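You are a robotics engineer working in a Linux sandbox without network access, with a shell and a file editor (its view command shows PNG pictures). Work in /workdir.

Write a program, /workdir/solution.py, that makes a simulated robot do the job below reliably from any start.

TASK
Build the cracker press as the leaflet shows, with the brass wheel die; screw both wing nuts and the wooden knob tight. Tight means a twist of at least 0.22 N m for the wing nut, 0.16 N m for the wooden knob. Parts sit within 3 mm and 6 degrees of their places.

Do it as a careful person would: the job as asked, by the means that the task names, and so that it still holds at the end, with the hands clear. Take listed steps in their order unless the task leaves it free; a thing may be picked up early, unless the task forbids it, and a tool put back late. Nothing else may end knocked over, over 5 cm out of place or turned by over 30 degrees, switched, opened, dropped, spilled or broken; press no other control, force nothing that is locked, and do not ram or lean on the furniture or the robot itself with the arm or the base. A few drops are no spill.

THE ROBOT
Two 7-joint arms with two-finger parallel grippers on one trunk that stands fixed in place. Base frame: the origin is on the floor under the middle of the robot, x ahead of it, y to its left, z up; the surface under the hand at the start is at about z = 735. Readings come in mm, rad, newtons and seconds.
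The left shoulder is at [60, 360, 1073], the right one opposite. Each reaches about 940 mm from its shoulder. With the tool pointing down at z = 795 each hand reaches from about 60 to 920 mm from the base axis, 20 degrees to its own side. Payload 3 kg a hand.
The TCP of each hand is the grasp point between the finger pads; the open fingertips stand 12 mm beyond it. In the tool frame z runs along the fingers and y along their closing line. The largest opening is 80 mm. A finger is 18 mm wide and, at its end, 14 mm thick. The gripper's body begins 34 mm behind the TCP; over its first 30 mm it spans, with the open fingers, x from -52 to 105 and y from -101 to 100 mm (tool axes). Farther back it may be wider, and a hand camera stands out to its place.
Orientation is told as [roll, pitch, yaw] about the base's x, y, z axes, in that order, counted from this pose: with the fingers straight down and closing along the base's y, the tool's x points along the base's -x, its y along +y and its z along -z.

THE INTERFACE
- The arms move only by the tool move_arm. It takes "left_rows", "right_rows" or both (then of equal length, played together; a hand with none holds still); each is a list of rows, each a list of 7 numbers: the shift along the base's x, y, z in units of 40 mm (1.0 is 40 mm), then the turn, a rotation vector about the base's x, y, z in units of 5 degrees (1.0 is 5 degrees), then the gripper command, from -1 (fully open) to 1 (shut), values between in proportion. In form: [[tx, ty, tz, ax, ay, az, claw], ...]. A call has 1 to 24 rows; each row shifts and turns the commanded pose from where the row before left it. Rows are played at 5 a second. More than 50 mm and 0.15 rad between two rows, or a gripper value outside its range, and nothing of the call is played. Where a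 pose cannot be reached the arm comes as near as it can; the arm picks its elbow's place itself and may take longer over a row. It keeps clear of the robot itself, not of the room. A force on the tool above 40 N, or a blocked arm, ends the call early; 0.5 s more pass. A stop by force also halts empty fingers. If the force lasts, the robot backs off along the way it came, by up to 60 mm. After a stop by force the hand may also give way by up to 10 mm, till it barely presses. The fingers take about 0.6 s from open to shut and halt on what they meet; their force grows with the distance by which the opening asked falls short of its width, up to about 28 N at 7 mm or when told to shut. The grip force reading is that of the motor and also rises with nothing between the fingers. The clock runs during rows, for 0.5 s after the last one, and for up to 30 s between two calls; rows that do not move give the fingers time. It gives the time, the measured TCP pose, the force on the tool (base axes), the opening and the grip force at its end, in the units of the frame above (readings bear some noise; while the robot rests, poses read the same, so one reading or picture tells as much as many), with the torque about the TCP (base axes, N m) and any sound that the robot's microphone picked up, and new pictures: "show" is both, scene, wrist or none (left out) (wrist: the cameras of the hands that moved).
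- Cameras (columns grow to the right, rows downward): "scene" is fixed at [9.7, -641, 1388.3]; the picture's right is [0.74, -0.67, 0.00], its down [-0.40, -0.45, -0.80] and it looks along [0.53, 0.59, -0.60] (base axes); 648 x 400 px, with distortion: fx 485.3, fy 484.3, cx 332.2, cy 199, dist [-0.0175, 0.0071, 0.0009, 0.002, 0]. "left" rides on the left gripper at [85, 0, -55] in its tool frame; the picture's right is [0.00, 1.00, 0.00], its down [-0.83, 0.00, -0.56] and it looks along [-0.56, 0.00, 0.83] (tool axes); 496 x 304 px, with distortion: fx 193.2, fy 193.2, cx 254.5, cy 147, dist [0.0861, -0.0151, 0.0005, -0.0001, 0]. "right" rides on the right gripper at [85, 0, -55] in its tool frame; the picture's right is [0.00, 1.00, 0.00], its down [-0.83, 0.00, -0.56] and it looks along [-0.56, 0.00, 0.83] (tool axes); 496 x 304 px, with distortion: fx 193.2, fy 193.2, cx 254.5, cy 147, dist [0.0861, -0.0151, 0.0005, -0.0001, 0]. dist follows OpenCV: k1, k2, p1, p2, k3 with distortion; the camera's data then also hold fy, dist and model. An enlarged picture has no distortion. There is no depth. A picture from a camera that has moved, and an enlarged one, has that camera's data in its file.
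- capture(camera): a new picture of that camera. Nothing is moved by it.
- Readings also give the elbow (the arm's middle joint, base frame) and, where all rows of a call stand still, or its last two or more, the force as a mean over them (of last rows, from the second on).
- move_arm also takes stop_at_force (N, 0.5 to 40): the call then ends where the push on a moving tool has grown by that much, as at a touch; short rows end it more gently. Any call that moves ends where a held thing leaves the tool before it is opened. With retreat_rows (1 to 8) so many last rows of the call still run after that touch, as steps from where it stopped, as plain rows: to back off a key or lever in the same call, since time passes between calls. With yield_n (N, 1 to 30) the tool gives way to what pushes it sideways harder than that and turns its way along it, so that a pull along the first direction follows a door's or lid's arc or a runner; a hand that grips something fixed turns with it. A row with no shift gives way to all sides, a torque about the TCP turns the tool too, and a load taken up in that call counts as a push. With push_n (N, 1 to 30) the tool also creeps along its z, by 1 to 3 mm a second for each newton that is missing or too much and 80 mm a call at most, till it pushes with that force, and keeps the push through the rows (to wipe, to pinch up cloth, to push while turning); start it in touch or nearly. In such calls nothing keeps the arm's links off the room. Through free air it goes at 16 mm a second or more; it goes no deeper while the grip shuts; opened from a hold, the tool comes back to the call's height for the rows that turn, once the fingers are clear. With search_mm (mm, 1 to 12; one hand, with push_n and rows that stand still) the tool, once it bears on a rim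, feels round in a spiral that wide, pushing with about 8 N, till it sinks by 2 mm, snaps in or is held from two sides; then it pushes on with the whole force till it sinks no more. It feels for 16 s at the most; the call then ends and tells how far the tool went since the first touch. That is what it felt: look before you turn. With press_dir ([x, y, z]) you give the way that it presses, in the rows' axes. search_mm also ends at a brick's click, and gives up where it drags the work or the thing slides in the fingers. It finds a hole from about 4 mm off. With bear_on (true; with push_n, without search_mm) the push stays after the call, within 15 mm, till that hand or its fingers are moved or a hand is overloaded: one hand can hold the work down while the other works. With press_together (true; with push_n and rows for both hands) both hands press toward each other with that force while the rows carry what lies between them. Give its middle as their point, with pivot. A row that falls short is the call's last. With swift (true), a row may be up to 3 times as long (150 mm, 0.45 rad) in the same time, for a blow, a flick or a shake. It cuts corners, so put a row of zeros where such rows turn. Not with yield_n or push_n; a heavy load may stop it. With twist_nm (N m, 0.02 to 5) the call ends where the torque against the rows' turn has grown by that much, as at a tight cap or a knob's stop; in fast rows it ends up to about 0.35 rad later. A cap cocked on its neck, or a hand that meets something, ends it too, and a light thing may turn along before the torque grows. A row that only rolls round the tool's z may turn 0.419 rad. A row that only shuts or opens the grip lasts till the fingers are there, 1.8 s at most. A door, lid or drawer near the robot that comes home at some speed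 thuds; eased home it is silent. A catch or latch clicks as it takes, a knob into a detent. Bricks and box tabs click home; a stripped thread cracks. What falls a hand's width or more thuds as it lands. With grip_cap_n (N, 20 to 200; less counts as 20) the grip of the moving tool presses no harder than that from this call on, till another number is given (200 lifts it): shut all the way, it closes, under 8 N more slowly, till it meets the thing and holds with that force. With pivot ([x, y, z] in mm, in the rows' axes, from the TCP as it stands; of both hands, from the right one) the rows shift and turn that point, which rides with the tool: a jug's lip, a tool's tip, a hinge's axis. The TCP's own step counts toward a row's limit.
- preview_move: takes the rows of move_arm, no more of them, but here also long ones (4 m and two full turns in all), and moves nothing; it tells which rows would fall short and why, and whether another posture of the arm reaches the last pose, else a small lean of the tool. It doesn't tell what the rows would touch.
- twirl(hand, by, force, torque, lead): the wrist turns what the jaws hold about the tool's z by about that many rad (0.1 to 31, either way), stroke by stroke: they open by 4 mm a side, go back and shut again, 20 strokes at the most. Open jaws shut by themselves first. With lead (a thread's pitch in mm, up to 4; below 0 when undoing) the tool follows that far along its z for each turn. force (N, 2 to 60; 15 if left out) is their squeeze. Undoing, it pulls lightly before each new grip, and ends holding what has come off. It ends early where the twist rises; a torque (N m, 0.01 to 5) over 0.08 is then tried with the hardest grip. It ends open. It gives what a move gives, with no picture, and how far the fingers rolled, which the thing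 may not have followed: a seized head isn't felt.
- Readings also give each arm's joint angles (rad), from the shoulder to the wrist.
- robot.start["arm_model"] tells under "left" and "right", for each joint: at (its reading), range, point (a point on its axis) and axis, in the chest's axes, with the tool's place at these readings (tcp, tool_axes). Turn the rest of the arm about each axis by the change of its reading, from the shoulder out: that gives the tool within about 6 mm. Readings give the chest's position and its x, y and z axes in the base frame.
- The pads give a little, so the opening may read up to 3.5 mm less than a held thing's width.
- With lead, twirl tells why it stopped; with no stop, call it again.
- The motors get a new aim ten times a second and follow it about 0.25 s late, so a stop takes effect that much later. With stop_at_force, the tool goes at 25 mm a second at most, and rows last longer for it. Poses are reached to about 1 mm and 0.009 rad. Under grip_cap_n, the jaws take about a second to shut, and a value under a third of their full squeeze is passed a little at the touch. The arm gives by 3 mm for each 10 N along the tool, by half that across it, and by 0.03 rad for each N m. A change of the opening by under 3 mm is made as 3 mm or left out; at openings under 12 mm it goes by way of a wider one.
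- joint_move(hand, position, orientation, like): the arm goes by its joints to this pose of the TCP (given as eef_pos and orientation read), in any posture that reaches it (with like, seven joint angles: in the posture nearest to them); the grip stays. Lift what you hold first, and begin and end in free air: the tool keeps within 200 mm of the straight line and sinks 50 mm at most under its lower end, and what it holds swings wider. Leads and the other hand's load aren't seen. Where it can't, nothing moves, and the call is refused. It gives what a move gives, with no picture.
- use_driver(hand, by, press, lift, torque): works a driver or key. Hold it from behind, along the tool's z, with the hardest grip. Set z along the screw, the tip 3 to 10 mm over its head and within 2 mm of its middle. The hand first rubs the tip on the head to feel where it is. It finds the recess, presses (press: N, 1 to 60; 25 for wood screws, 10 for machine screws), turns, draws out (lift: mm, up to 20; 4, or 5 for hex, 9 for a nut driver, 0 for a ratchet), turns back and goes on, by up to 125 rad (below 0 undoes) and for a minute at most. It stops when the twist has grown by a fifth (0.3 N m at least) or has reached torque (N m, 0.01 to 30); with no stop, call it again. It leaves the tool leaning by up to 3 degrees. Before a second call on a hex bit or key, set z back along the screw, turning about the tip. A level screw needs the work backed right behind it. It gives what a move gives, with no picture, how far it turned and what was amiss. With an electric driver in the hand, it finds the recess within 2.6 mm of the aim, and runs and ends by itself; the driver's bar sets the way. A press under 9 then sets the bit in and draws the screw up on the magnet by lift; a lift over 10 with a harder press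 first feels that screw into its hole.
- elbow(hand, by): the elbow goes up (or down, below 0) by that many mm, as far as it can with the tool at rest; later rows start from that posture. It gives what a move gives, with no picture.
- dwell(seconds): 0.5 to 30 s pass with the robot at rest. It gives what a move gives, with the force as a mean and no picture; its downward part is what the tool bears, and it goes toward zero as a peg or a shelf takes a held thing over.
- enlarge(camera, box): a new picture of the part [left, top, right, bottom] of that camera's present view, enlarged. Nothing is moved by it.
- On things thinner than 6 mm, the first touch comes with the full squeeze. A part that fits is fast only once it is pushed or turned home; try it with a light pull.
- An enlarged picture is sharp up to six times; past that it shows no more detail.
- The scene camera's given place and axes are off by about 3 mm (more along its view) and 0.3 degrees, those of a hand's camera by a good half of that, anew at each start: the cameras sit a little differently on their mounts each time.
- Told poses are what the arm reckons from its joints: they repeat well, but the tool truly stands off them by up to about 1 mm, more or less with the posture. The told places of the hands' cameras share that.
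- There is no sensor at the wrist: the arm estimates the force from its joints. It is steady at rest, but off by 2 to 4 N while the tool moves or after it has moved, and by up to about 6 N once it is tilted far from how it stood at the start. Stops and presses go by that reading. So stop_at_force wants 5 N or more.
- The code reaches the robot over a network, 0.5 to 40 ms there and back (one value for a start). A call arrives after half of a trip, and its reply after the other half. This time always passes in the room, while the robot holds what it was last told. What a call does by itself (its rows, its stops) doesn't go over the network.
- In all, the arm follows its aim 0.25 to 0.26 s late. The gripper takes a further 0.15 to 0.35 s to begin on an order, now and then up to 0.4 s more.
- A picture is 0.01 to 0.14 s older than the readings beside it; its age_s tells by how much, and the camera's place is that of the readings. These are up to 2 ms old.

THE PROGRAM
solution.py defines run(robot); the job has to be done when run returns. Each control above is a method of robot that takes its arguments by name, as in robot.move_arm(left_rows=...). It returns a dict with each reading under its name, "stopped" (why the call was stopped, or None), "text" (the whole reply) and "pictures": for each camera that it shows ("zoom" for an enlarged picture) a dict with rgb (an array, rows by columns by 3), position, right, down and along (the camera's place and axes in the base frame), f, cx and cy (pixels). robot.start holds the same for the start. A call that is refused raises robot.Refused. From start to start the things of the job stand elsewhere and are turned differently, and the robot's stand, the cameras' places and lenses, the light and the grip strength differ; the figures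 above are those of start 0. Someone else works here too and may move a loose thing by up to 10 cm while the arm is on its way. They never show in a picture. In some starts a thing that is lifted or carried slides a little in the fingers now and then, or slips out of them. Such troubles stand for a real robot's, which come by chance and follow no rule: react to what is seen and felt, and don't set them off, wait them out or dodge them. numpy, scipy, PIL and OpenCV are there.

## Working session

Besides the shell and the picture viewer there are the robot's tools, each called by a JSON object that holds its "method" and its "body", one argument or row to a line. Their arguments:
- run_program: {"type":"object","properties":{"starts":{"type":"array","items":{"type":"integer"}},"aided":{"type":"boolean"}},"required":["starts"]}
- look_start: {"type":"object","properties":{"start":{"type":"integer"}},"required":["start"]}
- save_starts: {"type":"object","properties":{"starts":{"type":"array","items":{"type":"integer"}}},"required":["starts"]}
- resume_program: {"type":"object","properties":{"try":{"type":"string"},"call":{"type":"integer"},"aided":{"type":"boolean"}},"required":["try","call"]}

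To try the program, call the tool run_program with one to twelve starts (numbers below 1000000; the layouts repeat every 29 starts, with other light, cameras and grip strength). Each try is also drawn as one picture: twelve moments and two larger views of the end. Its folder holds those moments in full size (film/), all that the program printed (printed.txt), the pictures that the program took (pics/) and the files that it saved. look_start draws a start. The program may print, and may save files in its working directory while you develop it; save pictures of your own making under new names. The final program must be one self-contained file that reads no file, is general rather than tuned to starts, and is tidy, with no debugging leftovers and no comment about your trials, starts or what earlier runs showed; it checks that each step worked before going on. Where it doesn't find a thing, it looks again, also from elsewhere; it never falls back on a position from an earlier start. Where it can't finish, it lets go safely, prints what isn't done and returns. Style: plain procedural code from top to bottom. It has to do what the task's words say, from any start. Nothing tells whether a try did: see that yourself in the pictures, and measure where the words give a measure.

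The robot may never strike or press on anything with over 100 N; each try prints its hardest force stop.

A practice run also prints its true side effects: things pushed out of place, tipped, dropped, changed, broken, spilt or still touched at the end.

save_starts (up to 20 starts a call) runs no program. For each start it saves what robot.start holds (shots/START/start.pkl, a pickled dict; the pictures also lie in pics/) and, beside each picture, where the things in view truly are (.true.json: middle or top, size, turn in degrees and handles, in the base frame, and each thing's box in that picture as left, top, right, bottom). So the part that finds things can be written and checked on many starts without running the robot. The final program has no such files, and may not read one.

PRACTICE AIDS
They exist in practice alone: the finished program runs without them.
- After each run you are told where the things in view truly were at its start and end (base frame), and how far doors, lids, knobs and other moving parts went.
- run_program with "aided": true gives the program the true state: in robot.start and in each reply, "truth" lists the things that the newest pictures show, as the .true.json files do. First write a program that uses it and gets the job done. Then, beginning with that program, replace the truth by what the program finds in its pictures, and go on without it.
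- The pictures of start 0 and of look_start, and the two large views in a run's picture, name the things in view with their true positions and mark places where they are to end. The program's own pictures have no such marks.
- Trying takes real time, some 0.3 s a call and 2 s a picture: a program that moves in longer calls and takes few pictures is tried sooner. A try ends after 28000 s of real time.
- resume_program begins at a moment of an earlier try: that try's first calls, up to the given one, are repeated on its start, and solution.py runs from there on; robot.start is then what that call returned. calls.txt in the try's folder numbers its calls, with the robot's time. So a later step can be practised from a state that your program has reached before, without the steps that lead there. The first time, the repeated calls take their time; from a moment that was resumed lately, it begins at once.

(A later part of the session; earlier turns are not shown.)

{"method": "run_program", "body": {
  "starts": [1,3,4,5],
  "aided": true
}}

```text
start 1: the program ran to its end; ended at 1006 s after 618 calls; force stops 0; side effects: none; picture: runs/027_start1/film.png
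truly, at the start (base frame, mm): press base middle [517.0, -72.0, 830.0], turned 35.0 degrees; steel drip dish middle [470.0, 115.0, 750.0], turned -90.0 degrees; short black spacer middle [395.0, 271.0, 758.0], turned -25.0 degrees; long white spacer middle [600.0, 105.0, 786.0], turned -90.0 degrees; short black spacer middle [444.0, 229.0, 764.0], turned 96.0 degrees; long white spacer middle [660.0, 105.0, 786.0], turned -90.0 degrees; die holder middle [535.0, 225.0, 761.0], turned -90.0 degrees; red top plate middle [711.0, 218.0, 749.0], turned 28.0 degrees; brass wheel die middle [531.0, -372.0, 752.0], turned -98.0 degrees; press barrel middle [617.0, -294.0, 781.0], turned 16.0 degrees; plunger middle [428.0, -430.0, 811.0], turned -70.0 degrees; blue stop ring middle [588.0, -453.0, 748.0], turned 43.0 degrees; wing nut middle [428.0, -203.0, 743.0], turned -50.0 degrees; wing nut middle [469.0, -344.0, 749.0], turned 161.0 degrees; wooden knob middle [518.0, -468.0, 761.0], turned -113.0 degrees; steel ribbon die middle [542.0, -294.0, 752.0], turned -98.0 degrees
truly, at the end (base frame, mm): press base middle [516.0, -72.0, 830.0], turned 35.0 degrees; steel drip dish middle [516.0, -72.0, 762.0], turned -75.0 degrees; short black spacer middle [470.0, -104.0, 776.0], turned -60.0 degrees; long white spacer middle [470.0, -104.0, 852.0], turned -124.0 degrees; short black spacer middle [562.0, -39.0, 776.0], turned 71.0 degrees; long white spacer middle [562.0, -40.0, 852.0], turned -100.0 degrees; die holder middle [516.0, -72.0, 811.0], turned -145.0 degrees; red top plate middle [516.0, -71.0, 903.0], turned -145.0 degrees; press barrel middle [516.0, -71.0, 857.0], turned 41.0 degrees; plunger middle [516.0, -71.0, 887.0], turned -63.0 degrees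; blue stop ring middle [516.0, -71.0, 916.0], turned 89.0 degrees; wing nut middle [562.0, -40.0, 920.0], turned 155.0 degrees; wing nut middle [470.0, -104.0, 920.0], turned 114.0 degrees; wooden knob middle [516.0, -71.0, 965.0], turned 17.0 degrees; press fittings tray middle [551.0, -374.0, 741.0], turned -98.0 degrees; steel ribbon die middle [542.0, -294.0, 752.0], turned -98.0 degrees
nut: the fingers met something on their way to the nut
nut: the fingers did not close on the nut
nut: there is no place to put the nut
nut: the nut sits badly in the fingers
nut: the nut sits badly in the fingers
nut: the nut sits badly in the fingers

start 3: the program ran to its end; ended at 935 s after 572 calls; force stops 0; side effects: none; picture: runs/027_start3/film.png
truly, at the start (base frame, mm): press base middle [663.0, -17.0, 830.0], turned 3.0 degrees; steel drip dish middle [573.0, 211.0, 750.0], turned -89.0 degrees; short black spacer middle [731.0, 391.0, 764.0], turned 179.0 degrees; long white spacer middle [703.0, 203.0, 786.0], turned -89.0 degrees; short black spacer middle [701.0, 321.0, 764.0], turned 145.0 degrees; long white spacer middle [763.0, 204.0, 786.0], turned -89.0 degrees; die holder middle [636.0, 322.0, 761.0], turned -89.0 degrees; red top plate middle [786.0, 323.0, 750.0], turned 90.0 degrees; brass wheel die middle [625.0, -270.0, 752.0], turned -81.0 degrees; press barrel middle [688.0, -208.0, 781.0], turned -5.0 degrees; plunger middle [721.0, -288.0, 811.0], turned -103.0 degrees; blue stop ring middle [560.0, -356.0, 748.0], turned -81.0 degrees; wing nut middle [506.0, -179.0, 749.0], turned -109.0 degrees; wing nut middle [534.0, -250.0, 749.0], turned 78.0 degrees; wooden knob middle [685.0, -368.0, 761.0], turned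 102.0 degrees; steel ribbon die middle [613.0, -193.0, 752.0], turned -81.0 degrees
truly, at the end (base frame, mm): press base middle [662.0, -17.0, 830.0], turned 3.0 degrees; steel drip dish middle [663.0, -16.0, 762.0], turned 14.0 degrees; short black spacer middle [718.0, -14.0, 776.0], turned 147.0 degrees; long white spacer middle [607.0, -21.0, 852.0], turned -70.0 degrees; short black spacer middle [606.0, -20.0, 776.0], turned 109.0 degrees; long white spacer middle [718.0, -15.0, 852.0], turned -72.0 degrees; die holder middle [662.0, -18.0, 811.0], turned 3.0 degrees; red top plate middle [662.0, -18.0, 903.0], turned -177.0 degrees; press barrel middle [662.0, -18.0, 857.0], turned -17.0 degrees; plunger middle [662.0, -18.0, 887.0], turned -95.0 degrees; blue stop ring middle [662.0, -18.0, 916.0], turned -47.0 degrees; wing nut middle [606.0, -21.0, 920.0], turned 130.0 degrees; wing nut middle [718.0, -14.0, 920.0], turned 127.0 degrees; wooden knob middle [662.0, -18.0, 965.0], turned -149.0 degrees; press parts tray middle [656.0, 287.0, 747.0], turned -89.0 degrees; press fittings tray middle [645.0, -267.0, 741.0], turned -81.0 degrees

start 4: the program ran to its end; ended at 547 s after 365 calls; force stops 0; side effects: cp nut1 is still touched; picture: runs/027_start4/film.png
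truly, at the start (base frame, mm): press base middle [649.0, 79.0, 830.0], turned -11.0 degrees; steel drip dish middle [613.0, 252.0, 750.0], turned -59.0 degrees; short black spacer middle [544.0, 405.0, 758.0], turned 140.0 degrees; long white spacer middle [767.0, 250.0, 786.0], turned -89.0 degrees; short black spacer middle [626.0, 353.0, 764.0], turned -89.0 degrees; long white spacer middle [827.0, 250.0, 786.0], turned -89.0 degrees; die holder middle [700.0, 369.0, 761.0], turned -89.0 degrees; red top plate middle [862.0, 365.0, 751.0], turned -161.0 degrees; brass wheel die middle [648.0, -245.0, 752.0], turned -108.0 degrees; press barrel middle [587.0, -319.0, 781.0], turned 106.0 degrees; plunger middle [742.0, -280.0, 811.0], turned -108.0 degrees; blue stop ring middle [701.0, -326.0, 748.0], turned -172.0 degrees; wing nut middle [700.0, -95.0, 743.0], turned 113.0 degrees; wing nut middle [566.0, -234.0, 749.0], turned -150.0 degrees; wooden knob middle [579.0, -164.0, 761.0], turned -90.0 degrees; steel ribbon die middle [672.0, -171.0, 752.0], turned -108.0 degrees
truly, at the end (base frame, mm): press base middle [640.0, 71.0, 830.0], turned -11.0 degrees; steel drip dish middle [640.0, 73.0, 762.0], turned -45.0 degrees; long white spacer middle [695.0, 60.0, 852.0], turned -86.0 degrees; long white spacer middle [586.0, 82.0, 852.0], turned -91.0 degrees; die holder middle [641.0, 71.0, 811.0], turned -11.0 degrees; red top plate middle [641.0, 71.0, 903.0], turned -11.0 degrees; press barrel middle [642.0, 70.0, 857.0], turned 180.0 degrees; plunger middle [641.0, 70.0, 887.0], turned -99.0 degrees; blue stop ring middle [701.0, -326.0, 748.0], turned -172.0 degrees; wing nut middle [700.0, -95.0, 743.0], turned 113.0 degrees; wing nut middle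 [632.0, -58.0, 958.0], turned -76.0 degrees; wooden knob middle [579.0, -164.0, 761.0], turned -90.0 degrees; steel ribbon die middle [672.0, -171.0, 752.0], turned -108.0 degrees; press fittings tray middle [667.0, -251.0, 741.0], turned -108.0 degrees; cracker press leaflet middle [1007.0, 27.0, 868.0], turned -88.0 degrees; press parts tray middle [721.0, 334.0, 747.0], turned -89.0 degrees
top plate: the top plate sits badly in the fingers
top plate: the top plate sits badly in the fingers
top plate: the top plate sits badly in the fingers
top plate: the top plate sits badly in the fingers
nut: there is no place to put the nut
nut: the right hand was stopped: the pose is out of its reach
nut: there is no place to put the nut
nut: the right hand was stopped: the pose is out of its reach
nut: there is no place to put the nut
nut: the right hand was stopped: the pose is out of its reach
nut: there is no place to put the nut
NOT DONE 10
withdrawing the right hand: there is no place to put the nut

start 5: the program ran to its end; ended at 621 s after 395 calls; force stops 0; side effects: cp nut0 is still touched; picture: runs/027_start5/film.png
truly, at the start (base frame, mm): press base middle [587.0, 99.0, 830.0], turned -148.0 degrees; steel drip dish middle [579.0, 259.0, 750.0], turned -53.0 degrees; short black spacer middle [445.0, 448.0, 758.0], turned -88.0 degrees; long white spacer middle [650.0, 255.0, 786.0], turned -90.0 degrees; short black spacer middle [515.0, 256.0, 764.0], turned 71.0 degrees; long white spacer middle [710.0, 255.0, 786.0], turned -90.0 degrees; die holder middle [784.0, 368.0, 753.0], turned 112.0 degrees; red top plate middle [685.0, 375.0, 755.0], turned -90.0 degrees; brass wheel die middle [547.0, -231.0, 752.0], turned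 -111.0 degrees; press barrel middle [667.0, -197.0, 781.0], turned -111.0 degrees; plunger middle [609.0, -256.0, 811.0], turned -24.0 degrees; blue stop ring middle [475.0, -160.0, 748.0], turned -66.0 degrees; wing nut middle [491.0, -90.0, 749.0], turned 65.0 degrees; wing nut middle [607.0, -328.0, 749.0], turned -145.0 degrees; wooden knob middle [506.0, -299.0, 761.0], turned -114.0 degrees; steel ribbon die middle [575.0, -158.0, 752.0], turned -111.0 degrees
truly, at the end (base frame, mm): press base middle [587.0, 99.0, 830.0], turned -148.0 degrees; long white spacer middle [539.0, 70.0, 852.0], turned -143.0 degrees; long white spacer middle [634.0, 128.0, 852.0], turned -138.0 degrees; die holder middle [586.0, 99.0, 811.0], turned -148.0 degrees; red top plate middle [587.0, 98.0, 903.0], turned -148.0 degrees; press barrel middle [586.0, 98.0, 857.0], turned -104.0 degrees; plunger middle [587.0, 97.0, 887.0], turned 32.0 degrees; blue stop ring middle [475.0, -161.0, 748.0], turned -66.0 degrees; wing nut middle [607.0, 94.0, 986.0], turned 13.0 degrees; wing nut middle [539.0, 70.0, 920.0], turned 139.0 degrees; wooden knob middle [506.0, -299.0, 761.0], turned -114.0 degrees; press parts tray middle [605.0, 340.0, 747.0], turned -90.0 degrees; cracker press leaflet middle [900.0, -7.0, 868.0], turned -101.0 degrees; steel ribbon die middle [575.0, -159.0, 752.0], turned -111.0 degrees; press fittings tray middle [566.0, -239.0, 741.0], turned -111.0 degrees
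nut: the fingers did not close on the nut
nut: there is no place to put the nut
nut: the right hand was stopped: the pose is out of its reach
nut: there is no place to put the nut
nut: the right hand was stopped: the pose is out of its reach
nut: there is no place to put the nut
nut: the right hand was stopped: the pose is out of its reach
nut: there is no place to put the nut
NOT DONE 11
withdrawing the right hand: there is no place to put the nut
```

```bash
cd /workdir/runs; for s in 1 3; do grep -v "s\] $" 027_start$s/log.txt | tail -11 | cut -c1-150; done; echo; grep -v "s\] $" 027_start4/log.txt | grep -A40 "checkpoint 9" | cut -c1-170
```

```text
[610 992s]    mv r 1 (516.9 -71.4 978.5 y167.3 t0.2) w56.6 F [ 0.3 -2.5 -1.2] Mz-0.17 q7 -133   
[611 993s]    mv r 1 (516.9 -71.6 978.5 y167.3 t0.2) w46.4 F [ 0.2 -2.5 -1.2] Mz-0.15 q7 -133   
[612 996s]    mv r 24 (516.5 -71.4 978.5 y135.7 t0.3) w46.4 F [ 0.5 -1.  -1.9] Mz0.06 q7 -101 {'twist_nm': 0.4} STOP the torque grew by the amount ask
[613 997s]    mv r 16 (516.5 -71.4 978.5 y131.3 t0.2) w46.4 F [ 0.8 -1.7 -1.1] Mz0.34 q7 -97 {'twist_nm': 0.4} STOP the torque grew by the amount aske
[614 999s]    mv r 5 (516.5 -71.4 978.5 y138.6 t0.2) w46.4 F [-1.3 -0.9 -2. ] Mz-0.12 q7 -104   
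[615 1000s]    mv r 1 (516.7 -71.2 978.7 y138.6 t0.2) w58.5 F [-1.4 -1.  -2.1] Mz-0.12 q7 -104   
[616 1001s]    mv r 5 (516.0 -71.1 1028.8 y138.6 t0.2) w58.5 F [-0.3 -1.  -3.2] Mz-0.34 q7 -106   
[617 1001s] fit#451 knob [166] (516.7 -71.4 945.8 h137.3 t0.0) moved [0.9 0.  0.8] s0.84 err [ 0.7 -0.4 -0.2] yaw 17 tilt 0
[617 1001s] look_at_seat -> ('(516.7 -71.4 945.8 h137.3 t0.0)', np.float64(0.84)) cpu 0.1
[617 1001s] ==== checkpoint 13 real 1979
[618 1006s]    mv r 21 (459.5 -430.5 1029.9 y0.1 t0.3) w58.5 F [-0.7  0.8 -2.2] Mz-0.25 q7 -12   
[564 921s]    mv r 1 (662.4 -18.4 977.6 y163.3 t0.3) w56.4 F [0.5 0.6 1.7] Mz0.02 q7 -123   
[565 923s]    mv r 1 (662.5 -18.8 977.6 y163.3 t0.2) w46.5 F [0.2 1.1 1.2] Mz0.03 q7 -123   
[566 925s]    mv r 24 (662.4 -18.6 977.6 y141.4 t0.2) w46.5 F [0.1 0.8 1.3] Mz0.38 q7 -102 {'twist_nm': 0.4} STOP the torque grew by the amount asked;
[567 926s]    mv r 16 (662.4 -18.7 977.6 y138.5 t0.3) w46.5 F [-0.5  1.4  1.1] Mz0.54 q7 -100 {'twist_nm': 0.4} STOP the torque grew by the amount ask
[568 928s]    mv r 5 (662.4 -18.7 977.6 y145.9 t0.2) w46.5 F [1.  0.7 0.8] Mz0.07 q7 -107   
[569 928s]    mv r 1 (662.4 -18.7 977.6 y145.9 t0.2) w58.5 F [1.1 0.6 0.7] Mz0.06 q7 -107   
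[570 930s]    mv r 5 (662.0 -18.6 1027.7 y145.8 t0.2) w58.5 F [0.4 0.6 0.9] Mz-0.06 q7 -108   
[571 930s] fit#346 knob [145] (662.7 -19.0 945.7 h118.5 t0.0) moved [ 0.6 -0.4  0.7] s0.90 err [ 0.7 -1.  -0.3] yaw -149 tilt 0
[571 930s] look_at_seat -> ('(662.7 -19.0 945.7 h118.5 t0.0)', np.float64(0.87)) cpu 0.0
[571 930s] ==== checkpoint 13 real 1906
[572 935s]    mv r 22 (459.9 -429.9 1030.0 y-0.3 t0.2) w58.5 F [0.2 0.7 0.5] Mz-0.03 q7 -12   

[352 524s] ==== checkpoint 9 real 858
[352 524s] plan_put right -> (564.8 -277.6 744.6 h-105.0 t26.0) cpu 0.1
[352 524s] plan_shift -> ('right', '(0.0 7.2 11.7 y90.0 t76.0)', 37.5) cpu 1.2
[353 529s]    mv l 13 (459.1 429.5 1029.5 y-0.1 t0.5) w63.9 F [ 0.7 -1.3 -0.6] Mz-0.17 q7 -8   
[354 532s]    mv r 11 (565.7 -234.3 914.3 y-58.4 t14.1) w50.8 F [-1.2 -0.5  0.8] Mz0.06 q7 100   
[355 532s] fit#376 nut [136] (568.2 -246.1 748.3 h-151.5 t89.6) moved [ 3.5 -0.  -1. ] s0.69 err [ 0.2 -0.9 -1.6] yaw -150 tilt 90
[355 532s] fit#377 nut [136] (568.2 -245.6 749.2 h-150.8 t89.6) moved [-0.2 -0.5  0. ] s0.70 err [ 0.  -0.5 -0.7] yaw -150 tilt 90
[355 532s] fit#378 ring [136] (702.3 -328.0 739.4 h0.0 t0.0) moved [ 1.5 -1.  -1.7] s0.84 err [ 1.3 -2.  -1.6] yaw -172 tilt 0
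[355 532s] fit#379 ring [136] (700.9 -326.7 741.0 h0.0 t0.0) moved [-1.4  1.3 -0. ] s0.83 err [-0.1 -0.7 -0. ] yaw -172 tilt 0
[356 534s]    mv r 9 (562.4 -235.0 796.0 y-60.5 t13.5) w50.8 F [-0.2 -0.9  0.2] Mz0.07 q7 119   
[357 534s] fit#380 nut [136, 137] (568.8 -245.5 749.7 h-150.0 t89.8) moved [-0.7  0.2  0.5] s0.73 err [ 0.6 -0.4 -0.3] yaw -150 tilt 90
[357 534s] fit#381 nut [136, 137] (568.9 -245.7 749.4 h-150.2 t89.8) moved [0.1 0.3 0.1] s0.72 err [ 0.7 -0.6 -0.6] yaw -150 tilt 90
[357 534s] fit#382 nut [137] (569.3 -246.8 748.7 h-151.6 t89.7) moved [ 0.2  1.1 -0.7] s0.47 err [ 1.3 -1.6 -1.2] yaw -150 tilt 90
[357 534s] fit#383 nut [137] (569.1 -246.1 749.2 h-150.6 t89.9) moved [-0.2 -0.7 -0.1] s0.85 err [ 1.  -1.  -0.8] yaw -150 tilt 90
[358 536s]    mv r 3 (563.7 -235.2 775.6 y-60.1 t13.9) w50.8 F [-0.6 -1.3  1.2] Mz-0.03 q7 119   
[359 537s]    mv r 4 (562.8 -235.0 756.9 y-60.1 t13.8) w50.8 F [-0.4 -1.1  0.7] Mz-0.05 q7 119 {'stop_at_force': 7.0}  
[360 538s]    mv r 1 (562.8 -235.2 756.4 y-60.1 t13.8) w35.3 F [-0.6 -1.1  0.8] Mz-0.01 q7 119   
[361 540s]    mv r 5 (562.3 -235.0 787.0 y-60.1 t13.8) w35.3 F [-1.3 -1.6 -2. ] Mz0.12 q7 114   
[362 540s] fit#384 nut [138] (568.3 -245.1 780.5 h-148.5 t89.7) moved [ 0.3  0.1 -0.6] s0.58 err [-0.2 -0.2  0.5] yaw -149 tilt 90
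[362 540s] fit#385 nut [138] (568.4 -245.6 780.6 h-150.1 t93.1) moved [ 0.4 -0.   0.9] s0.58 err [ 0.1 -0.5 -0. ] yaw -149 tilt 90
[362 540s] fit#386 nut [138] (569.8 -245.7 778.4 h-143.6 t83.0) moved [-1.1  1.1  0.4] s0.51 err [ 0.6 -1.3 -0.4] yaw -149 tilt 90
[362 540s] fit#387 nut [138] (569.5 -248.0 782.1 h-150.7 t102.2) moved [-2.2 -0.3  1.6] s0.40 err [ 1.5 -3.  -0.1] yaw -149 tilt 90
[362 540s] fit#388 nut [138] (568.5 -246.7 775.9 h-154.4 t70.7) moved [-1.7 -0.5  1.6] s0.59 err [ 1.1 -1.8 -0.7] yaw -149 tilt 90
[362 540s] fit#389 nut [138] (567.4 -245.2 776.9 h-152.5 t89.9) moved [ 1.6 -0.7 -3.2] s0.48 err [-0.5  0.1 -3.1] yaw -149 tilt 90
[362 540s] fit#390 nut [138] (568.2 -246.8 777.6 h-153.2 t95.9) moved [ 0.2 -0.8 -2. ] s0.41 err [ 0.5 -1.5 -3.5] yaw -149 tilt 90
[362 540s] fit#391 nut [138] (568.0 -245.7 775.6 h-152.1 t84.4) moved [ 0.3 -0.4 -3.1] s0.44 err [ 0.1 -0.5 -3.4] yaw -149 tilt 90
[362 540s] fit#392 nut [138] (568.4 -246.9 777.3 h-153.9 t105.9) moved [ 0.4 -0.7 -0.2] s0.35 err [ 1.  -1.8 -5.6] yaw -149 tilt 90
[362 540s] fit#393 nut [138] (567.9 -245.5 771.7 h-151.9 t69.0) moved [ 0.5 -0.5 -0.6] s0.30 err [ 0.2 -0.9 -4.6] yaw -149 tilt 90
[362 540s] fit#394 nut [138] (570.5 -247.3 771.1 h-147.5 t90.7) moved [-0.3  0.9 -2.8] s0.22 err [ 1.8 -2.4 -9. ] yaw -149 tilt 90
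[362 540s] fit#395 nut [138] (570.5 -247.1 772.2 h-146.1 t96.2) moved [ 0.1  1.  -2.4] s0.21 err [ 1.7 -2.5 -9. ] yaw -149 tilt 90
[362 540s] fit#396 nut [138] (569.4 -247.0 766.6 h-148.2 t79.7) moved [0.7 0.1 0.1] s0.16 err [  1.   -2.2 -11.5] yaw -149 tilt 90
[362 540s] fit#397 nut [138] (570.5 -247.2 772.2 h-145.0 t105.5) moved [ 0.4  1.  -0.9] s0.17 err [  1.7  -2.9 -10.6] yaw -149 tilt 90
[362 540s] fit#398 nut [138] (569.1 -246.9 765.7 h-149.9 t74.3) moved [ 0.2 -0.1 -0.4] s0.16 err [  1.1  -2.2 -11.4] yaw -149 tilt 90
[362 540s] plan_put right -> False cpu 0.0
[362 540s] PRINT nut: there is no place to put the nut
[363 545s]    mv r 24 (637.8 -57.0 963.1 y27.8 t38.0) w35.3 F [ 0.4 -1.9  1.5] Mz-0.10 q7 6   
[363 545s] PRINT nut: the right hand was stopped: the pose is out of its reach
[363 545s] plan_put right -> False cpu 0.0
[363 545s] PRINT nut: there is no place to put the nut
[364 546s]    mv r 13 (636.9 -56.5 962.9 y28.6 t38.3) w35.3 F [ 0.3 -2.2  1.1] Mz0.01 q7 4   
[364 546s] PRINT nut: the right hand was stopped: the pose is out of its reach
```

```bash
cd /workdir/runs; grep -v "s\] $" 027_start4/log.txt | grep -A200 "checkpoint 8" | grep -E "top plate|plan_|PRINT" | cut -c1-170 | head -70
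```

```text
[240 363s] plan_put left -> (714.8 272.4 741.0 h180.0 t0.0) cpu 0.2
[240 363s] plan_shift -> ('left', '(-35.0 0.0 17.0 y-0.0 t8.0)', 52) cpu 0.6
[242 367s] fit#251 top plate [95] (861.0 365.1 743.9 h18.9 t7.5) moved [ 0.  -0.6 -1.2] s0.92 err [-0.2  0.1 -1.2] yaw -161 tilt 8
[244 369s] fit#252 top plate [95, 96] (860.9 365.5 744.9 h18.9 t7.6) moved [ 0.  -0.2 -0.2] s0.90 err [-0.3  0.5 -0.1] yaw -161 tilt 8
[244 369s] fit#253 top plate [96] (861.1 365.7 744.7 h18.9 t7.5) moved [ 0.3  0.  -0.2] s0.97 err [-0.1  0.7 -0.3] yaw -161 tilt 8
[249 374s] fit#254 top plate [97] (861.0 365.4 774.4 h19.0 t7.4) moved [-0.7  0.1  0.1] s0.96 err [ 0.8  0.4 -0.7] yaw -161 tilt 7
[249 374s] plan_put left -> (714.8 272.4 741.0 h180.0 t0.0) cpu 0.2
[258 397s] fit#255 top plate [98] (716.7 273.5 744.1 h178.9 t2.6) moved [-1.9 -1.1  3.1] s0.56 err [ 0.8 -1.2 -6.9] yaw -1 tilt 23
[258 397s] fit#256 top plate [98] (707.4 274.0 743.7 h178.7 t1.3) moved [-0.6 -1.5  2.7] s0.45 err [-8.7 -0.9 -7.3] yaw -1 tilt 23
[258 397s] fit#257 top plate [98] (717.2 273.3 745.9 h178.9 t4.5) moved [ 5.6 -0.8  4.9] s0.61 err [ 1.  -1.3 -5.1] yaw -1 tilt 23
[258 397s] fit#258 top plate [98] (717.8 267.2 739.5 h178.6 t4.6) moved [-3.  -2.7 -1.5] s0.22 err [  1.3  -7.9 -11.5] yaw -1 tilt 23
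[258 397s] fit#259 top plate [98] (718.2 274.5 736.8 h178.3 t6.1) moved [-3.4  5.9 -4.2] s0.56 err [  1.8   0.  -14.2] yaw -1 tilt 23
[260 399s] fit#260 top plate [98, 99] (715.9 272.2 750.6 h178.9 t22.1) moved [1.3 1.1 4.7] s0.83 err [-0.1 -0.5 -0.8] yaw -1 tilt 23
[260 399s] fit#261 top plate [99] (715.7 272.2 750.9 h178.9 t22.8) moved [0.1 0.  0.3] s0.88 err [-0.2 -0.5 -0.5] yaw -1 tilt 23
[260 399s] plan_put left -> (739.8 272.4 741.0 h15.0 t0.0) cpu 0.1
[260 399s] plan_shift -> ('left', '(-35.0 0.0 19.7 y180.0 t0.0)', 52) cpu 0.6
[262 402s] fit#262 top plate [100] (715.7 272.2 750.3 h179.0 t22.2) moved [ 0.1 -0.  -0.3] s0.80 err [-0.3 -0.5 -1.2] yaw -1 tilt 23
[264 405s] fit#263 top plate [100, 101] (715.6 272.3 750.6 h179.0 t23.0) moved [ 0.2 -0.1 -0. ] s0.87 err [-0.3 -0.4 -0.9] yaw -1 tilt 23
[264 405s] fit#264 top plate [101] (715.5 272.3 750.7 h178.9 t23.3) moved [ 0.1 -0.   0.1] s0.95 err [-0.4 -0.3 -0.7] yaw -1 tilt 23
[269 410s] fit#265 top plate [102] (715.7 273.9 780.3 h-179.7 t15.2) moved [ 0.  -1.2 -0.1] s0.68 err [-0.3 -0.5  0.1] yaw 0 tilt 21
[269 410s] plan_put left -> (714.8 272.4 741.0 h180.0 t0.0) cpu 0.2
[276 422s] fit#266 top plate [103] (717.3 273.2 744.4 h177.7 t2.5) moved [-2.5 -0.7  3.4] s0.60 err [ 0.3 -1.5 -6.6] yaw -2 tilt 23
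[276 422s] fit#267 top plate [103] (707.8 273.9 743.7 h177.6 t0.3) moved [-0.9 -1.5  2.7] s0.47 err [-9.2 -1.  -7.3] yaw -2 tilt 23
[276 422s] fit#268 top plate [103] (717.7 272.8 746.4 h177.8 t5.4) moved [ 5.1 -0.3  5.4] s0.69 err [ 0.5 -1.7 -4.6] yaw -2 tilt 23
[276 422s] fit#269 top plate [103] (718.2 266.8 738.7 h177.4 t3.8) moved [-3.4 -2.4 -2.3] s0.23 err [  0.8  -8.2 -12.3] yaw -2 tilt 23
[276 422s] fit#270 top plate [103] (719.0 275.1 737.3 h178.0 t7.0) moved [-4.2  5.3 -3.7] s0.49 err [  1.5   0.7 -13.8] yaw -2 tilt 23
[278 424s] fit#271 top plate [103, 104] (717.5 273.0 746.8 h177.5 t5.5) moved [ 0.2 -0.2  0.4] s0.55 err [ 0.4 -1.5 -4.3] yaw -2 tilt 23
[278 424s] fit#272 top plate [104] (717.0 272.9 746.3 h177.8 t10.8) moved [ 0.5  0.1 -0.5] s0.52 err [ 0.1 -1.  -4.8] yaw -2 tilt 23
[289 436s] fit#279 top plate [107, 109] (655.6 153.8 981.5 h167.9 t3.1) moved [ 2.9 -0.3 -4.7] s0.36 err [-2.  -0.2  0.5] yaw -11 tilt 18
[289 436s] fit#280 top plate [107, 109] (657.9 153.4 981.7 h171.8 t5.1) moved [ 2.3 -0.3 -4.8] s0.41 err [-0.6 -0.5  0.6] yaw -11 tilt 18
[289 436s] fit#281 top plate [107, 109] (657.5 153.7 973.7 h171.1 t6.1) moved [-0.6 -0.1  3.4] s0.30 err [ 0.1 -0.4 -7.4] yaw -11 tilt 18
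[289 436s] fit#282 top plate [107, 109] (661.9 153.1 978.9 h168.4 t14.1) moved [ 0.1  0.2 -1.8] s0.17 err [ 2.4 -0.6 -2.3] yaw -11 tilt 18
[289 436s] fit#283 top plate [107, 109] (655.1 154.4 978.9 h168.9 t15.8) moved [ 0.2  0.1 -1.4] s0.11 err [-1.3  0.  -2.3] yaw -11 tilt 18
[289 436s] fit#284 top plate [107, 109] (658.3 153.7 973.3 h168.8 t0.8) moved [ 0.2  0.  -2.4] s0.28 err [ 0.4 -0.3 -7.7] yaw -11 tilt 18
[289 436s] fit#285 top plate [107, 109] (660.3 153.3 973.3 h165.5 t6.9) moved [ 0.   0.  -2.4] s0.30 err [ 1.5 -0.5 -7.8] yaw -11 tilt 18
[289 436s] fit#286 top plate [107, 109] (657.5 153.8 973.5 h171.1 t6.2) moved [-0.6 -0.1 -2.4] s0.30 err [ 0.1 -0.3 -7.5] yaw -11 tilt 18
[289 436s] fit#287 top plate [107, 109] (662.0 152.9 971.3 h170.6 t15.5) moved [-0.1  0.  -0.2] s0.17 err [ 2.4 -0.8 -9.9] yaw -11 tilt 18
[289 436s] fit#288 top plate [107, 109] (654.4 154.2 968.5 h172.4 t15.8) moved [ 0.9 -0.2  3.1] s0.13 err [ -2.    0.  -12.7] yaw -11 tilt 18
[289 436s] fit#289 top plate [107, 109] (657.7 154.1 972.6 h168.6 t0.4) moved [ 1.   0.3 -7.7] s0.27 err [-0.3  0.  -8.4] yaw -11 tilt 18
[289 436s] fit#290 top plate [107, 109] (661.6 153.1 966.5 h170.5 t8.4) moved [-1.4  0.1 -1.6] s0.14 err [  2.7  -0.8 -14.6] yaw -11 tilt 18
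[289 436s] fit#291 top plate [107, 109] (657.4 154.0 972.3 h170.9 t6.5) moved [-0.5  0.2 -7.2] s0.18 err [ 0.1 -0.1 -8.8] yaw -11 tilt 18
[289 436s] fit#292 top plate [107, 109] (662.5 152.8 964.7 h168.4 t15.7) moved [-0.7 -0.1  0.4] s0.15 err [  2.9  -0.9 -16.6] yaw -11 tilt 18
[289 436s] fit#293 top plate [107, 109] (654.6 154.5 965.2 h168.2 t15.5) moved [0.7 0.1 0.4] s0.13 err [ -1.8   0.1 -16. ] yaw -11 tilt 18
[289 436s] PRINT top plate: the top plate sits badly in the fingers
[296 444s] fit#299 top plate [112, 114] (662.9 153.8 976.6 h169.9 t0.9) moved [-0.2  0.  -0.1] s0.43 err [-0.2  0.8  0.6] yaw -14 tilt 19
[296 444s] fit#300 top plate [112, 114] (663.9 153.7 976.8 h171.2 t4.0) moved [-0.1  0.1 -0.5] s0.43 err [0.5 0.7 0.8] yaw -14 tilt 19
[296 444s] fit#301 top plate [112, 114] (662.0 153.9 976.5 h166.3 t6.4) moved [-0.3 -0.1  0.4] s0.35 err [-0.4  0.8  0.4] yaw -14 tilt 19
[296 444s] fit#302 top plate [112, 114] (664.9 153.5 979.1 h170.5 t14.2) moved [ 0.1  0.2 -2.9] s0.22 err [0.5 0.8 2.9] yaw -14 tilt 19
[296 444s] fit#303 top plate [112, 114] (661.2 154.2 976.3 h168.0 t17.2) moved [-0.4  0.1  1.1] s0.10 err [-0.1  0.8  0. ] yaw -14 tilt 19
[296 444s] fit#304 top plate [112, 114] (662.2 153.7 976.1 h167.9 t3.1) moved [ 0.4 -0.2 -5.5] s0.35 err [-0.5  0.7  0.1] yaw -14 tilt 19
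[296 444s] fit#305 top plate [112, 114] (664.5 153.2 972.9 h170.2 t5.8) moved [-1.2 -0.1 -2.7] s0.28 err [ 0.9  0.4 -3.1] yaw -14 tilt 19
[296 444s] fit#306 top plate [112, 114] (661.5 154.1 969.2 h168.0 t10.1) moved [-0.5 -0.   1.7] s0.30 err [-0.4  0.8 -6.9] yaw -14 tilt 19
[296 444s] fit#307 top plate [112, 114] (665.8 153.0 968.8 h170.3 t18.1) moved [-1.9 -0.1  1.3] s0.19 err [ 1.   0.4 -7.5] yaw -14 tilt 19
[296 444s] fit#308 top plate [112, 114] (660.3 154.3 969.4 h169.4 t13.4) moved [-0.3 -0.1  2. ] s0.27 err [-1.3  1.  -6.8] yaw -14 tilt 19
[296 444s] fit#309 top plate [112, 114] (663.5 153.6 966.0 h168.4 t0.9) moved [-1.9 -0.  -1.6] s0.17 err [  0.6   0.6 -10. ] yaw -14 tilt 19
[296 444s] fit#310 top plate [112, 114] (664.8 153.3 965.6 h168.1 t6.8) moved [-2.2 -0.  -1.4] s0.17 err [  1.1   0.5 -10.5] yaw -14 tilt 19
[296 444s] fit#311 top plate [112, 114] (659.6 154.4 969.6 h168.1 t10.2) moved [ 1.5 -0.1 -4.5] s0.29 err [-2.4  1.2 -6.5] yaw -14 tilt 19
[296 444s] fit#312 top plate [112, 114] (666.2 152.9 965.7 h169.6 t14.6) moved [-2.5 -0.  -1.7] s0.22 err [  1.7   0.3 -10.5] yaw -14 tilt 19
[296 444s] fit#313 top plate [112, 114] (660.9 154.4 968.7 h169.1 t12.7) moved [-0.8  0.2 -3.3] s0.28 err [-0.8  1.1 -7.4] yaw -14 tilt 19
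[296 444s] PRINT top plate: the top plate sits badly in the fingers
[296 444s] plan_put left -> (739.8 272.4 743.5 h-180.0 t2.0) cpu 0.2
[303 459s] fit#314 top plate [115] (741.2 272.6 743.8 h176.7 t1.6) moved [-1.4 -0.2  2.8] s0.59 err [ 1.2 -1.2 -7.2] yaw -3 tilt 24
[303 459s] fit#315 top plate [115] (731.7 273.5 743.4 h176.6 t0.3) moved [ 0.2 -1.   2.4] s0.47 err [-8.3 -0.6 -7.6] yaw -3 tilt 24
[303 459s] fit#316 top plate [115] (742.4 272.3 745.2 h176.7 t3.6) moved [5.4 0.1 4.2] s0.58 err [ 2.3 -1.3 -5.8] yaw -3 tilt 24
[303 459s] fit#317 top plate [115] (741.8 265.7 739.9 h175.8 t3.8) moved [-2.  -1.3 -1.1] s0.25 err [  1.4  -8.2 -11.2] yaw -3 tilt 24
[303 459s] fit#318 top plate [115] (741.8 277.0 743.2 h178.3 t2.3) moved [-2.   3.5  2.2] s0.31 err [ 1.7  3.2 -7.8] yaw -3 tilt 24
[305 461s] fit#319 top plate [115, 116] (741.1 271.9 746.0 h176.7 t5.1) moved [0.1 0.7 2.1] s0.58 err [ 1.1 -1.6 -5.1] yaw -3 tilt 24
[305 461s] fit#320 top plate [116] (740.1 272.0 745.9 h176.7 t3.6) moved [ 1.  -0.1 -0.1] s0.54 err [ 0.2 -1.6 -5.1] yaw -3 tilt 24
[316 472s] fit#326 top plate [119, 121] (659.8 153.1 975.3 h167.6 t3.3) moved [-1.2 -0.2  2.1] s0.29 err [ 1.5  0.1 -6.7] yaw -11 tilt 19
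[316 472s] fit#327 top plate [119, 121] (658.7 153.5 982.0 h170.0 t5.5) moved [ 1.7 -0.  -4.5] s0.29 err [0.1 0.5 0. ] yaw -11 tilt 19
```

```bash
cd /workdir/runs; c() { grep -v "s\] $" $1/log.txt | grep -A$3 "checkpoint $2" | grep -v -E "fit#[0-9]+ (base|top plate|knob|ring|plunger)" | awk '{k=($3 ~ /^fit#/)?$1:"x"NR; if (k==prev) {c++; if (c>1) next} else c=0; prev=k; print}' | cut -c1-160; }; c 027_start1 9 150 | head -75
```

```text
[253 390s] ==== checkpoint 9 real 654
[253 390s] plan_put left -> (475.2 -325.7 743.0 h75.0 t14.0) cpu 0.1
[253 390s] plan_shift -> ('left', '(0.0 8.1 13.5 y90.0 t64.0)', 37.5) cpu 1.0
[254 394s]    mv l 10 (467.6 -340.0 915.8 y-105.5 t26.3) w51.1 F [-0.2  1.7 -2. ] Mz-0.07 q7 -34   
[255 394s] fit#264 nut [101] (461.7 -352.7 747.9 h160.3 t89.7) moved [ 2.6  0.5 -1.4] s0.63 err [-0.8  0.2 -2. ] yaw 161 tilt 90
[255 394s] fit#265 nut [101] (462.0 -352.0 749.2 h161.0 t89.7) moved [-0.1 -0.8 -0. ] s0.64 err [-0.6  0.9 -0.7] yaw 161 tilt 90
[256 396s]    mv l 9 (467.5 -339.9 795.9 y-105.5 t26.4) w51.1 F [-1.4 -0.2 -3.6] Mz0.21 q7 -37   
[257 396s] fit#270 nut [101, 102] (461.7 -351.9 749.5 h160.5 t89.7) moved [ 2.8 -0.4  0.2] s0.69 err [-0.8  1.  -0.4] yaw 161 tilt 90
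[257 396s] fit#271 nut [101, 102] (461.7 -352.0 749.4 h160.4 t89.7) moved [0.  0.2 0.1] s0.69 err [-0.8  0.9 -0.5] yaw 161 tilt 90
[258 398s]    mv l 3 (466.1 -339.2 775.3 y-109.3 t25.8) w51.1 F [-0.8 -0.9 -1.4] Mz-0.08 q7 -43   
[259 399s]    mv l 4 (464.2 -342.4 761.7 y-109.6 t26.0) w51.1 F [ 0.2  0.9 -1.8] Mz0.19 q7 -44 {'stop_at_force': 7.0}  
[259 399s] PRINT nut: the fingers met something on their way to the nut
[260 400s]    mv l 1 (463.9 -342.9 761.9 y-109.8 t26.2) w62.8 F [ 0.2  1.7 -2.2] Mz0.25 q7 -44   
[261 402s]    mv l 6 (466.6 -338.6 797.1 y-109.6 t26.0) w62.8 F [-1.3  1.  -2.8] Mz-0.09 q7 -42   
[261 402s] plan_put left -> (475.2 -325.7 743.6 h75.0 t18.0) cpu 0.1
[261 402s] plan_shift -> ('left', '(0.0 7.7 12.8 y90.0 t68.0)', 37.5) cpu 0.9
[262 405s]    mv l 7 (466.0 -340.2 916.4 y-109.4 t21.7) w51.1 F [-0.4  1.6 -0.7] Mz0.15 q7 -39   
[263 405s] fit#274 nut [103] (461.1 -353.0 747.4 h159.4 t89.6) moved [ 0.2  1.1 -2. ] s0.58 err [-1.2 -0.2 -2.5] yaw 161 tilt 90
[263 405s] fit#275 nut [103] (461.7 -352.3 749.2 h161.0 t89.6) moved [-0.3 -0.9 -0. ] s0.61 err [-0.9  0.7 -0.7] yaw 161 tilt 90
[264 407s]    mv l 9 (465.3 -340.9 795.9 y-109.4 t21.7) w51.1 F [-0.6 -0.5 -1.6] Mz0.19 q7 -41   
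[265 407s] fit#280 nut [103, 104] (461.8 -352.4 749.4 h160.5 t89.7) moved [-0.3  0.4  0. ] s0.69 err [-0.7  0.5 -0.5] yaw 161 tilt 90
[265 407s] fit#281 nut [103, 104] (461.7 -352.5 749.3 h160.6 t89.7) moved [0.  0.1 0.1] s0.69 err [-0.8  0.4 -0.6] yaw 161 tilt 90
[266 409s]    mv l 3 (465.3 -340.6 775.8 y-109.4 t21.7) w51.1 F [-0.8  1.3 -0.8] Mz0.25 q7 -41   
[267 410s]    mv l 4 (466.1 -341.3 757.7 y-109.4 t21.7) w51.1 F [-1.2  0.8  0.2] Mz0.24 q7 -42 {'stop_at_force': 7.0}  
[268 412s]    mv l 1 (466.4 -341.9 760.4 y-109.0 t21.8) w16.0 F [-1.   1.7  2.6] Mz0.05 q7 -42   
[268 412s] PRINT nut: the fingers did not close on the nut
[269 413s]    mv l 1 (466.5 -341.7 760.4 y-109.0 t21.7) w28.1 F [ 0.2  1.3 -2.9] Mz0.19 q7 -42   
[270 415s]    mv l 6 (466.5 -340.7 796.8 y-109.0 t21.7) w28.1 F [ 0.1  1.5 -4.5] Mz0.04 q7 -41   
[270 415s] plan_put left -> (475.2 -325.7 743.0 h75.0 t14.0) cpu 0.1
[270 415s] plan_shift -> ('left', '(0.0 8.0 13.4 y90.0 t64.0)', 37.5) cpu 1.0
[271 418s]    mv l 7 (465.4 -339.6 914.7 y-109.4 t25.7) w49.9 F [ 0.3  0.  -2.3] Mz0.12 q7 -39   
[272 418s] fit#284 nut [105] (460.6 -354.9 750.9 h157.4 t89.6) moved [0.3 2.6 1.6] s0.10 err [-1.3 19.8 -0. ] yaw 127 tilt 0
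[272 418s] find nut (463.9 -364.5 741.0 h132.7 t0.0) s0.38
[273 424s]    mv l 22 (459.8 430.8 1029.2 y-0.1 t0.1) w49.9 F [ 1.6  0.7 -1.8] Mz0.09 q7 19   
[274 429s]    mv r 20 (463.9 -365.5 912.6 y132.8 t0.2) w29.2 F [-1.  -1.4 -0.5] Mz-0.02 q7 -132   
[275 429s] fit#289 nut [106] (464.0 -361.4 741.9 h126.2 t0.0) moved [ 2.2 -2.2  0.9] s0.59 err [-2.   3.6  1.4] yaw 127 tilt 0
[275 429s] fit#290 nut [106] (464.2 -361.5 741.0 h126.3 t0.0) moved [-0.2 -0.1 -0. ] s0.61 err [-1.8  3.5  0.5] yaw 127 tilt 0
[276 431s]    mv r 9 (463.9 -362.8 799.7 y126.5 t0.2) w29.2 F [-1.  -1.8 -0.6] Mz-0.08 q7 -132   
[277 431s] fit#293 nut [106, 107] (466.5 -364.8 741.3 h126.6 t0.0) moved [-4.   0.   0.3] s0.71 err [0.5 0.2 0.8] yaw 127 tilt 0
[277 431s] fit#294 nut [106, 107] (466.4 -364.6 741.0 h126.6 t0.0) moved [ 0.2 -0.   0. ] s0.71 err [0.4 0.4 0.5] yaw 127 tilt 0
[278 433s]    mv r 3 (466.6 -364.8 780.3 y126.5 t0.1) w29.2 F [-0.1 -1.2 -0.5] Mz-0.01 q7 -133   
[279 434s]    mv r 5 (466.5 -365.2 758.2 y126.5 t0.1) w29.2 F [-0.9 -1.3 -0.8] Mz0.09 q7 -134 {'stop_at_force': 7.0}  
[280 436s]    mv r 1 (466.5 -365.2 758.1 y126.5 t0.1) w16.0 F [-1.5 -1.2 -0.8] Mz0.09 q7 -134   
[281 437s]    mv r 5 (466.0 -365.4 787.6 y126.5 t0.1) w16.0 F [ 0.  -0.1 -1.5] Mz-0.17 q7 -132   
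[282 441s]    mv r 16 (469.8 -69.7 984.6 y91.8 t0.1) w16.0 F [-0.9 -1.7 -1.3] Mz-0.09 q7 -57   
[285 444s]    mv r 13 (437.5 -96.3 962.9 y167.0 t0.3) w16.0 F [-1.5 -0.9 -2.4] Mz-0.01 q7 -133   
[286 444s] fit#299 nut [108, 109, 110] (437.6 -196.2 743.5 h-48.8 t89.2) moved [0.5 1.3 0.2] s0.61 err [ 1.7 -0.2  0.7] yaw -50 tilt 90
[286 444s] fit#300 nut [108, 109, 110] (437.4 -196.3 743.2 h-48.5 t89.2) moved [-0.  -0.1  0. ] s0.61 err [ 1.6 -0.3  0.4] yaw -50 tilt 90
[288 444s] fit#301 nut [110, 112] (437.3 -96.4 946.3 h167.2 t0.8) moved [ 0.3  0.1 -0.5] s0.72 err [ 0.1 -0.3  0.8] yaw 167 tilt 0
[289 446s]    mv r 5 (470.6 -104.3 955.0 y166.0 t0.4) w16.0 F [-0.3 -0.9 -3.5] Mz-0.02 q7 -134   
[291 448s]    mv r 2 (470.7 -104.2 947.3 y166.0 t0.4) w16.0 F [-0.7 -0.5 -3.7] Mz0.02 q7 -134   
[292 450s]    mv r 7 (470.5 -104.1 933.8 y166.0 t0.4) w16.4 F [-1.4 -1.5  0.7] Mz-0.03 q7 -134 {'stop_at_force': 12}  
[293 452s]    mv r 8 (470.8 -104.0 933.1 y-14.0 t0.1) w16.0 F [-3.2 -1.3  5.4] Mz-0.06 q7 46 {'twist_nm': 0.5, 'push_n': 6}  
[294 454s]    mv r 1 (470.8 -104.0 933.1 y-14.0 t0.1) w44.1 F [-0.8 -0.3 -2.1] Mz-0.09 q7 46   
[295 456s]    mv r 8 (470.2 -103.7 929.5 y166.3 t0.3) w44.1 F [-1.7 -1.5 -2.5] Mz-0.17 q7 -133   
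[296 457s]    mv r 1 (470.2 -103.9 931.7 y165.9 t0.5) w44.1 F [-1.2 -0.8 -2. ] Mz-0.26 q7 -134   
[297 458s]    mv r 1 (470.2 -104.0 931.8 y165.9 t0.4) w16.4 F [-1.3 -0.9 -2.1] Mz-0.26 q7 -134   
[298 462s]    mv r 8 (471.1 -103.9 931.1 y-14.3 t0.6) w16.0 F [-1.9 -3.2  4.9] Mz-0.02 q7 47 {'twist_nm': 0.5, 'push_n': 6}  
[299 463s]    mv r 1 (471.0 -104.0 931.1 y-14.3 t0.6) w44.1 F [-1.2 -1.4 -2.5] Mz-0.05 q7 47   
[300 465s]    mv r 8 (470.6 -103.4 928.0 y166.2 t0.8) w44.1 F [-0.7  0.  -0.8] Mz-0.22 q7 -133   
[301 466s]    mv r 1 (469.4 -104.8 930.9 y165.8 t0.3) w44.1 F [-0.5  0.1 -1.8] Mz-0.25 q7 -133   
[302 468s]    mv r 1 (469.6 -104.3 931.0 y165.8 t0.2) w16.0 F [ 0.5  1.8 -1.6] Mz-0.28 q7 -133   
[303 470s]    mv r 8 (471.4 -104.7 930.2 y-14.0 t0.4) w16.0 F [1.8 0.2 7.5] Mz-0.17 q7 46 {'twist_nm': 0.5, 'push_n': 6}  
[304 472s]    mv r 1 (471.4 -104.7 930.2 y-14.0 t0.4) w44.1 F [-1.  -0.3 -0.3] Mz-0.15 q7 46   
[305 474s]    mv r 8 (469.6 -104.4 925.8 y166.4 t0.7) w44.1 F [-1.4 -1.  -3.9] Mz-0.18 q7 -134   
[306 475s]    mv r 1 (469.5 -104.5 933.3 y165.6 t0.0) w44.1 F [-1.6 -2.1 -2.4] Mz-0.39 q7 -133   
[307 477s]    mv r 1 (470.0 -104.4 933.1 y165.5 t0.0) w16.0 F [-1.5 -2.3 -1.7] Mz-0.33 q7 -133   
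[308 479s]    mv r 8 (470.9 -104.7 932.3 y-14.4 t0.2) w16.0 F [ 2.3 -1.  -1.1] Mz-0.34 q7 47 {'twist_nm': 0.5}  
[309 480s]    mv r 1 (470.1 -104.7 932.9 y-13.9 t0.1) w44.1 F [-0.6 -1.1 -1.7] Mz-0.28 q7 46   
[310 482s]    mv r 8 (470.4 -103.8 932.3 y166.3 t0.2) w44.1 F [ 0.2 -1.  -0.8] Mz-0.15 q7 -134   
[311 483s]    mv r 1 (470.4 -103.9 932.3 y165.8 t0.1) w44.1 F [ 0.3 -1.2 -0.9] Mz-0.11 q7 -133   
[312 485s]    mv r 1 (470.3 -104.2 932.3 y165.8 t0.0) w16.0 F [-0.5 -2.8 -1.3] Mz-0.11 q7 -133   
[313 487s]    mv r 8 (470.7 -104.7 931.4 y-14.2 t0.3) w16.0 F [ 2.2 -0.7 -1. ] Mz-0.14 q7 47 {'twist_nm': 0.5}  
[314 488s]    mv r 1 (469.5 -104.4 931.7 y-13.8 t0.3) w44.1 F [-0.2 -0.9 -0.7] Mz-0.15 q7 46   
[315 490s]    mv r 8 (470.7 -104.2 932.0 y166.6 t0.2) w44.1 F [ 0.3 -0.4 -2.3] Mz-0.23 q7 -134   
```

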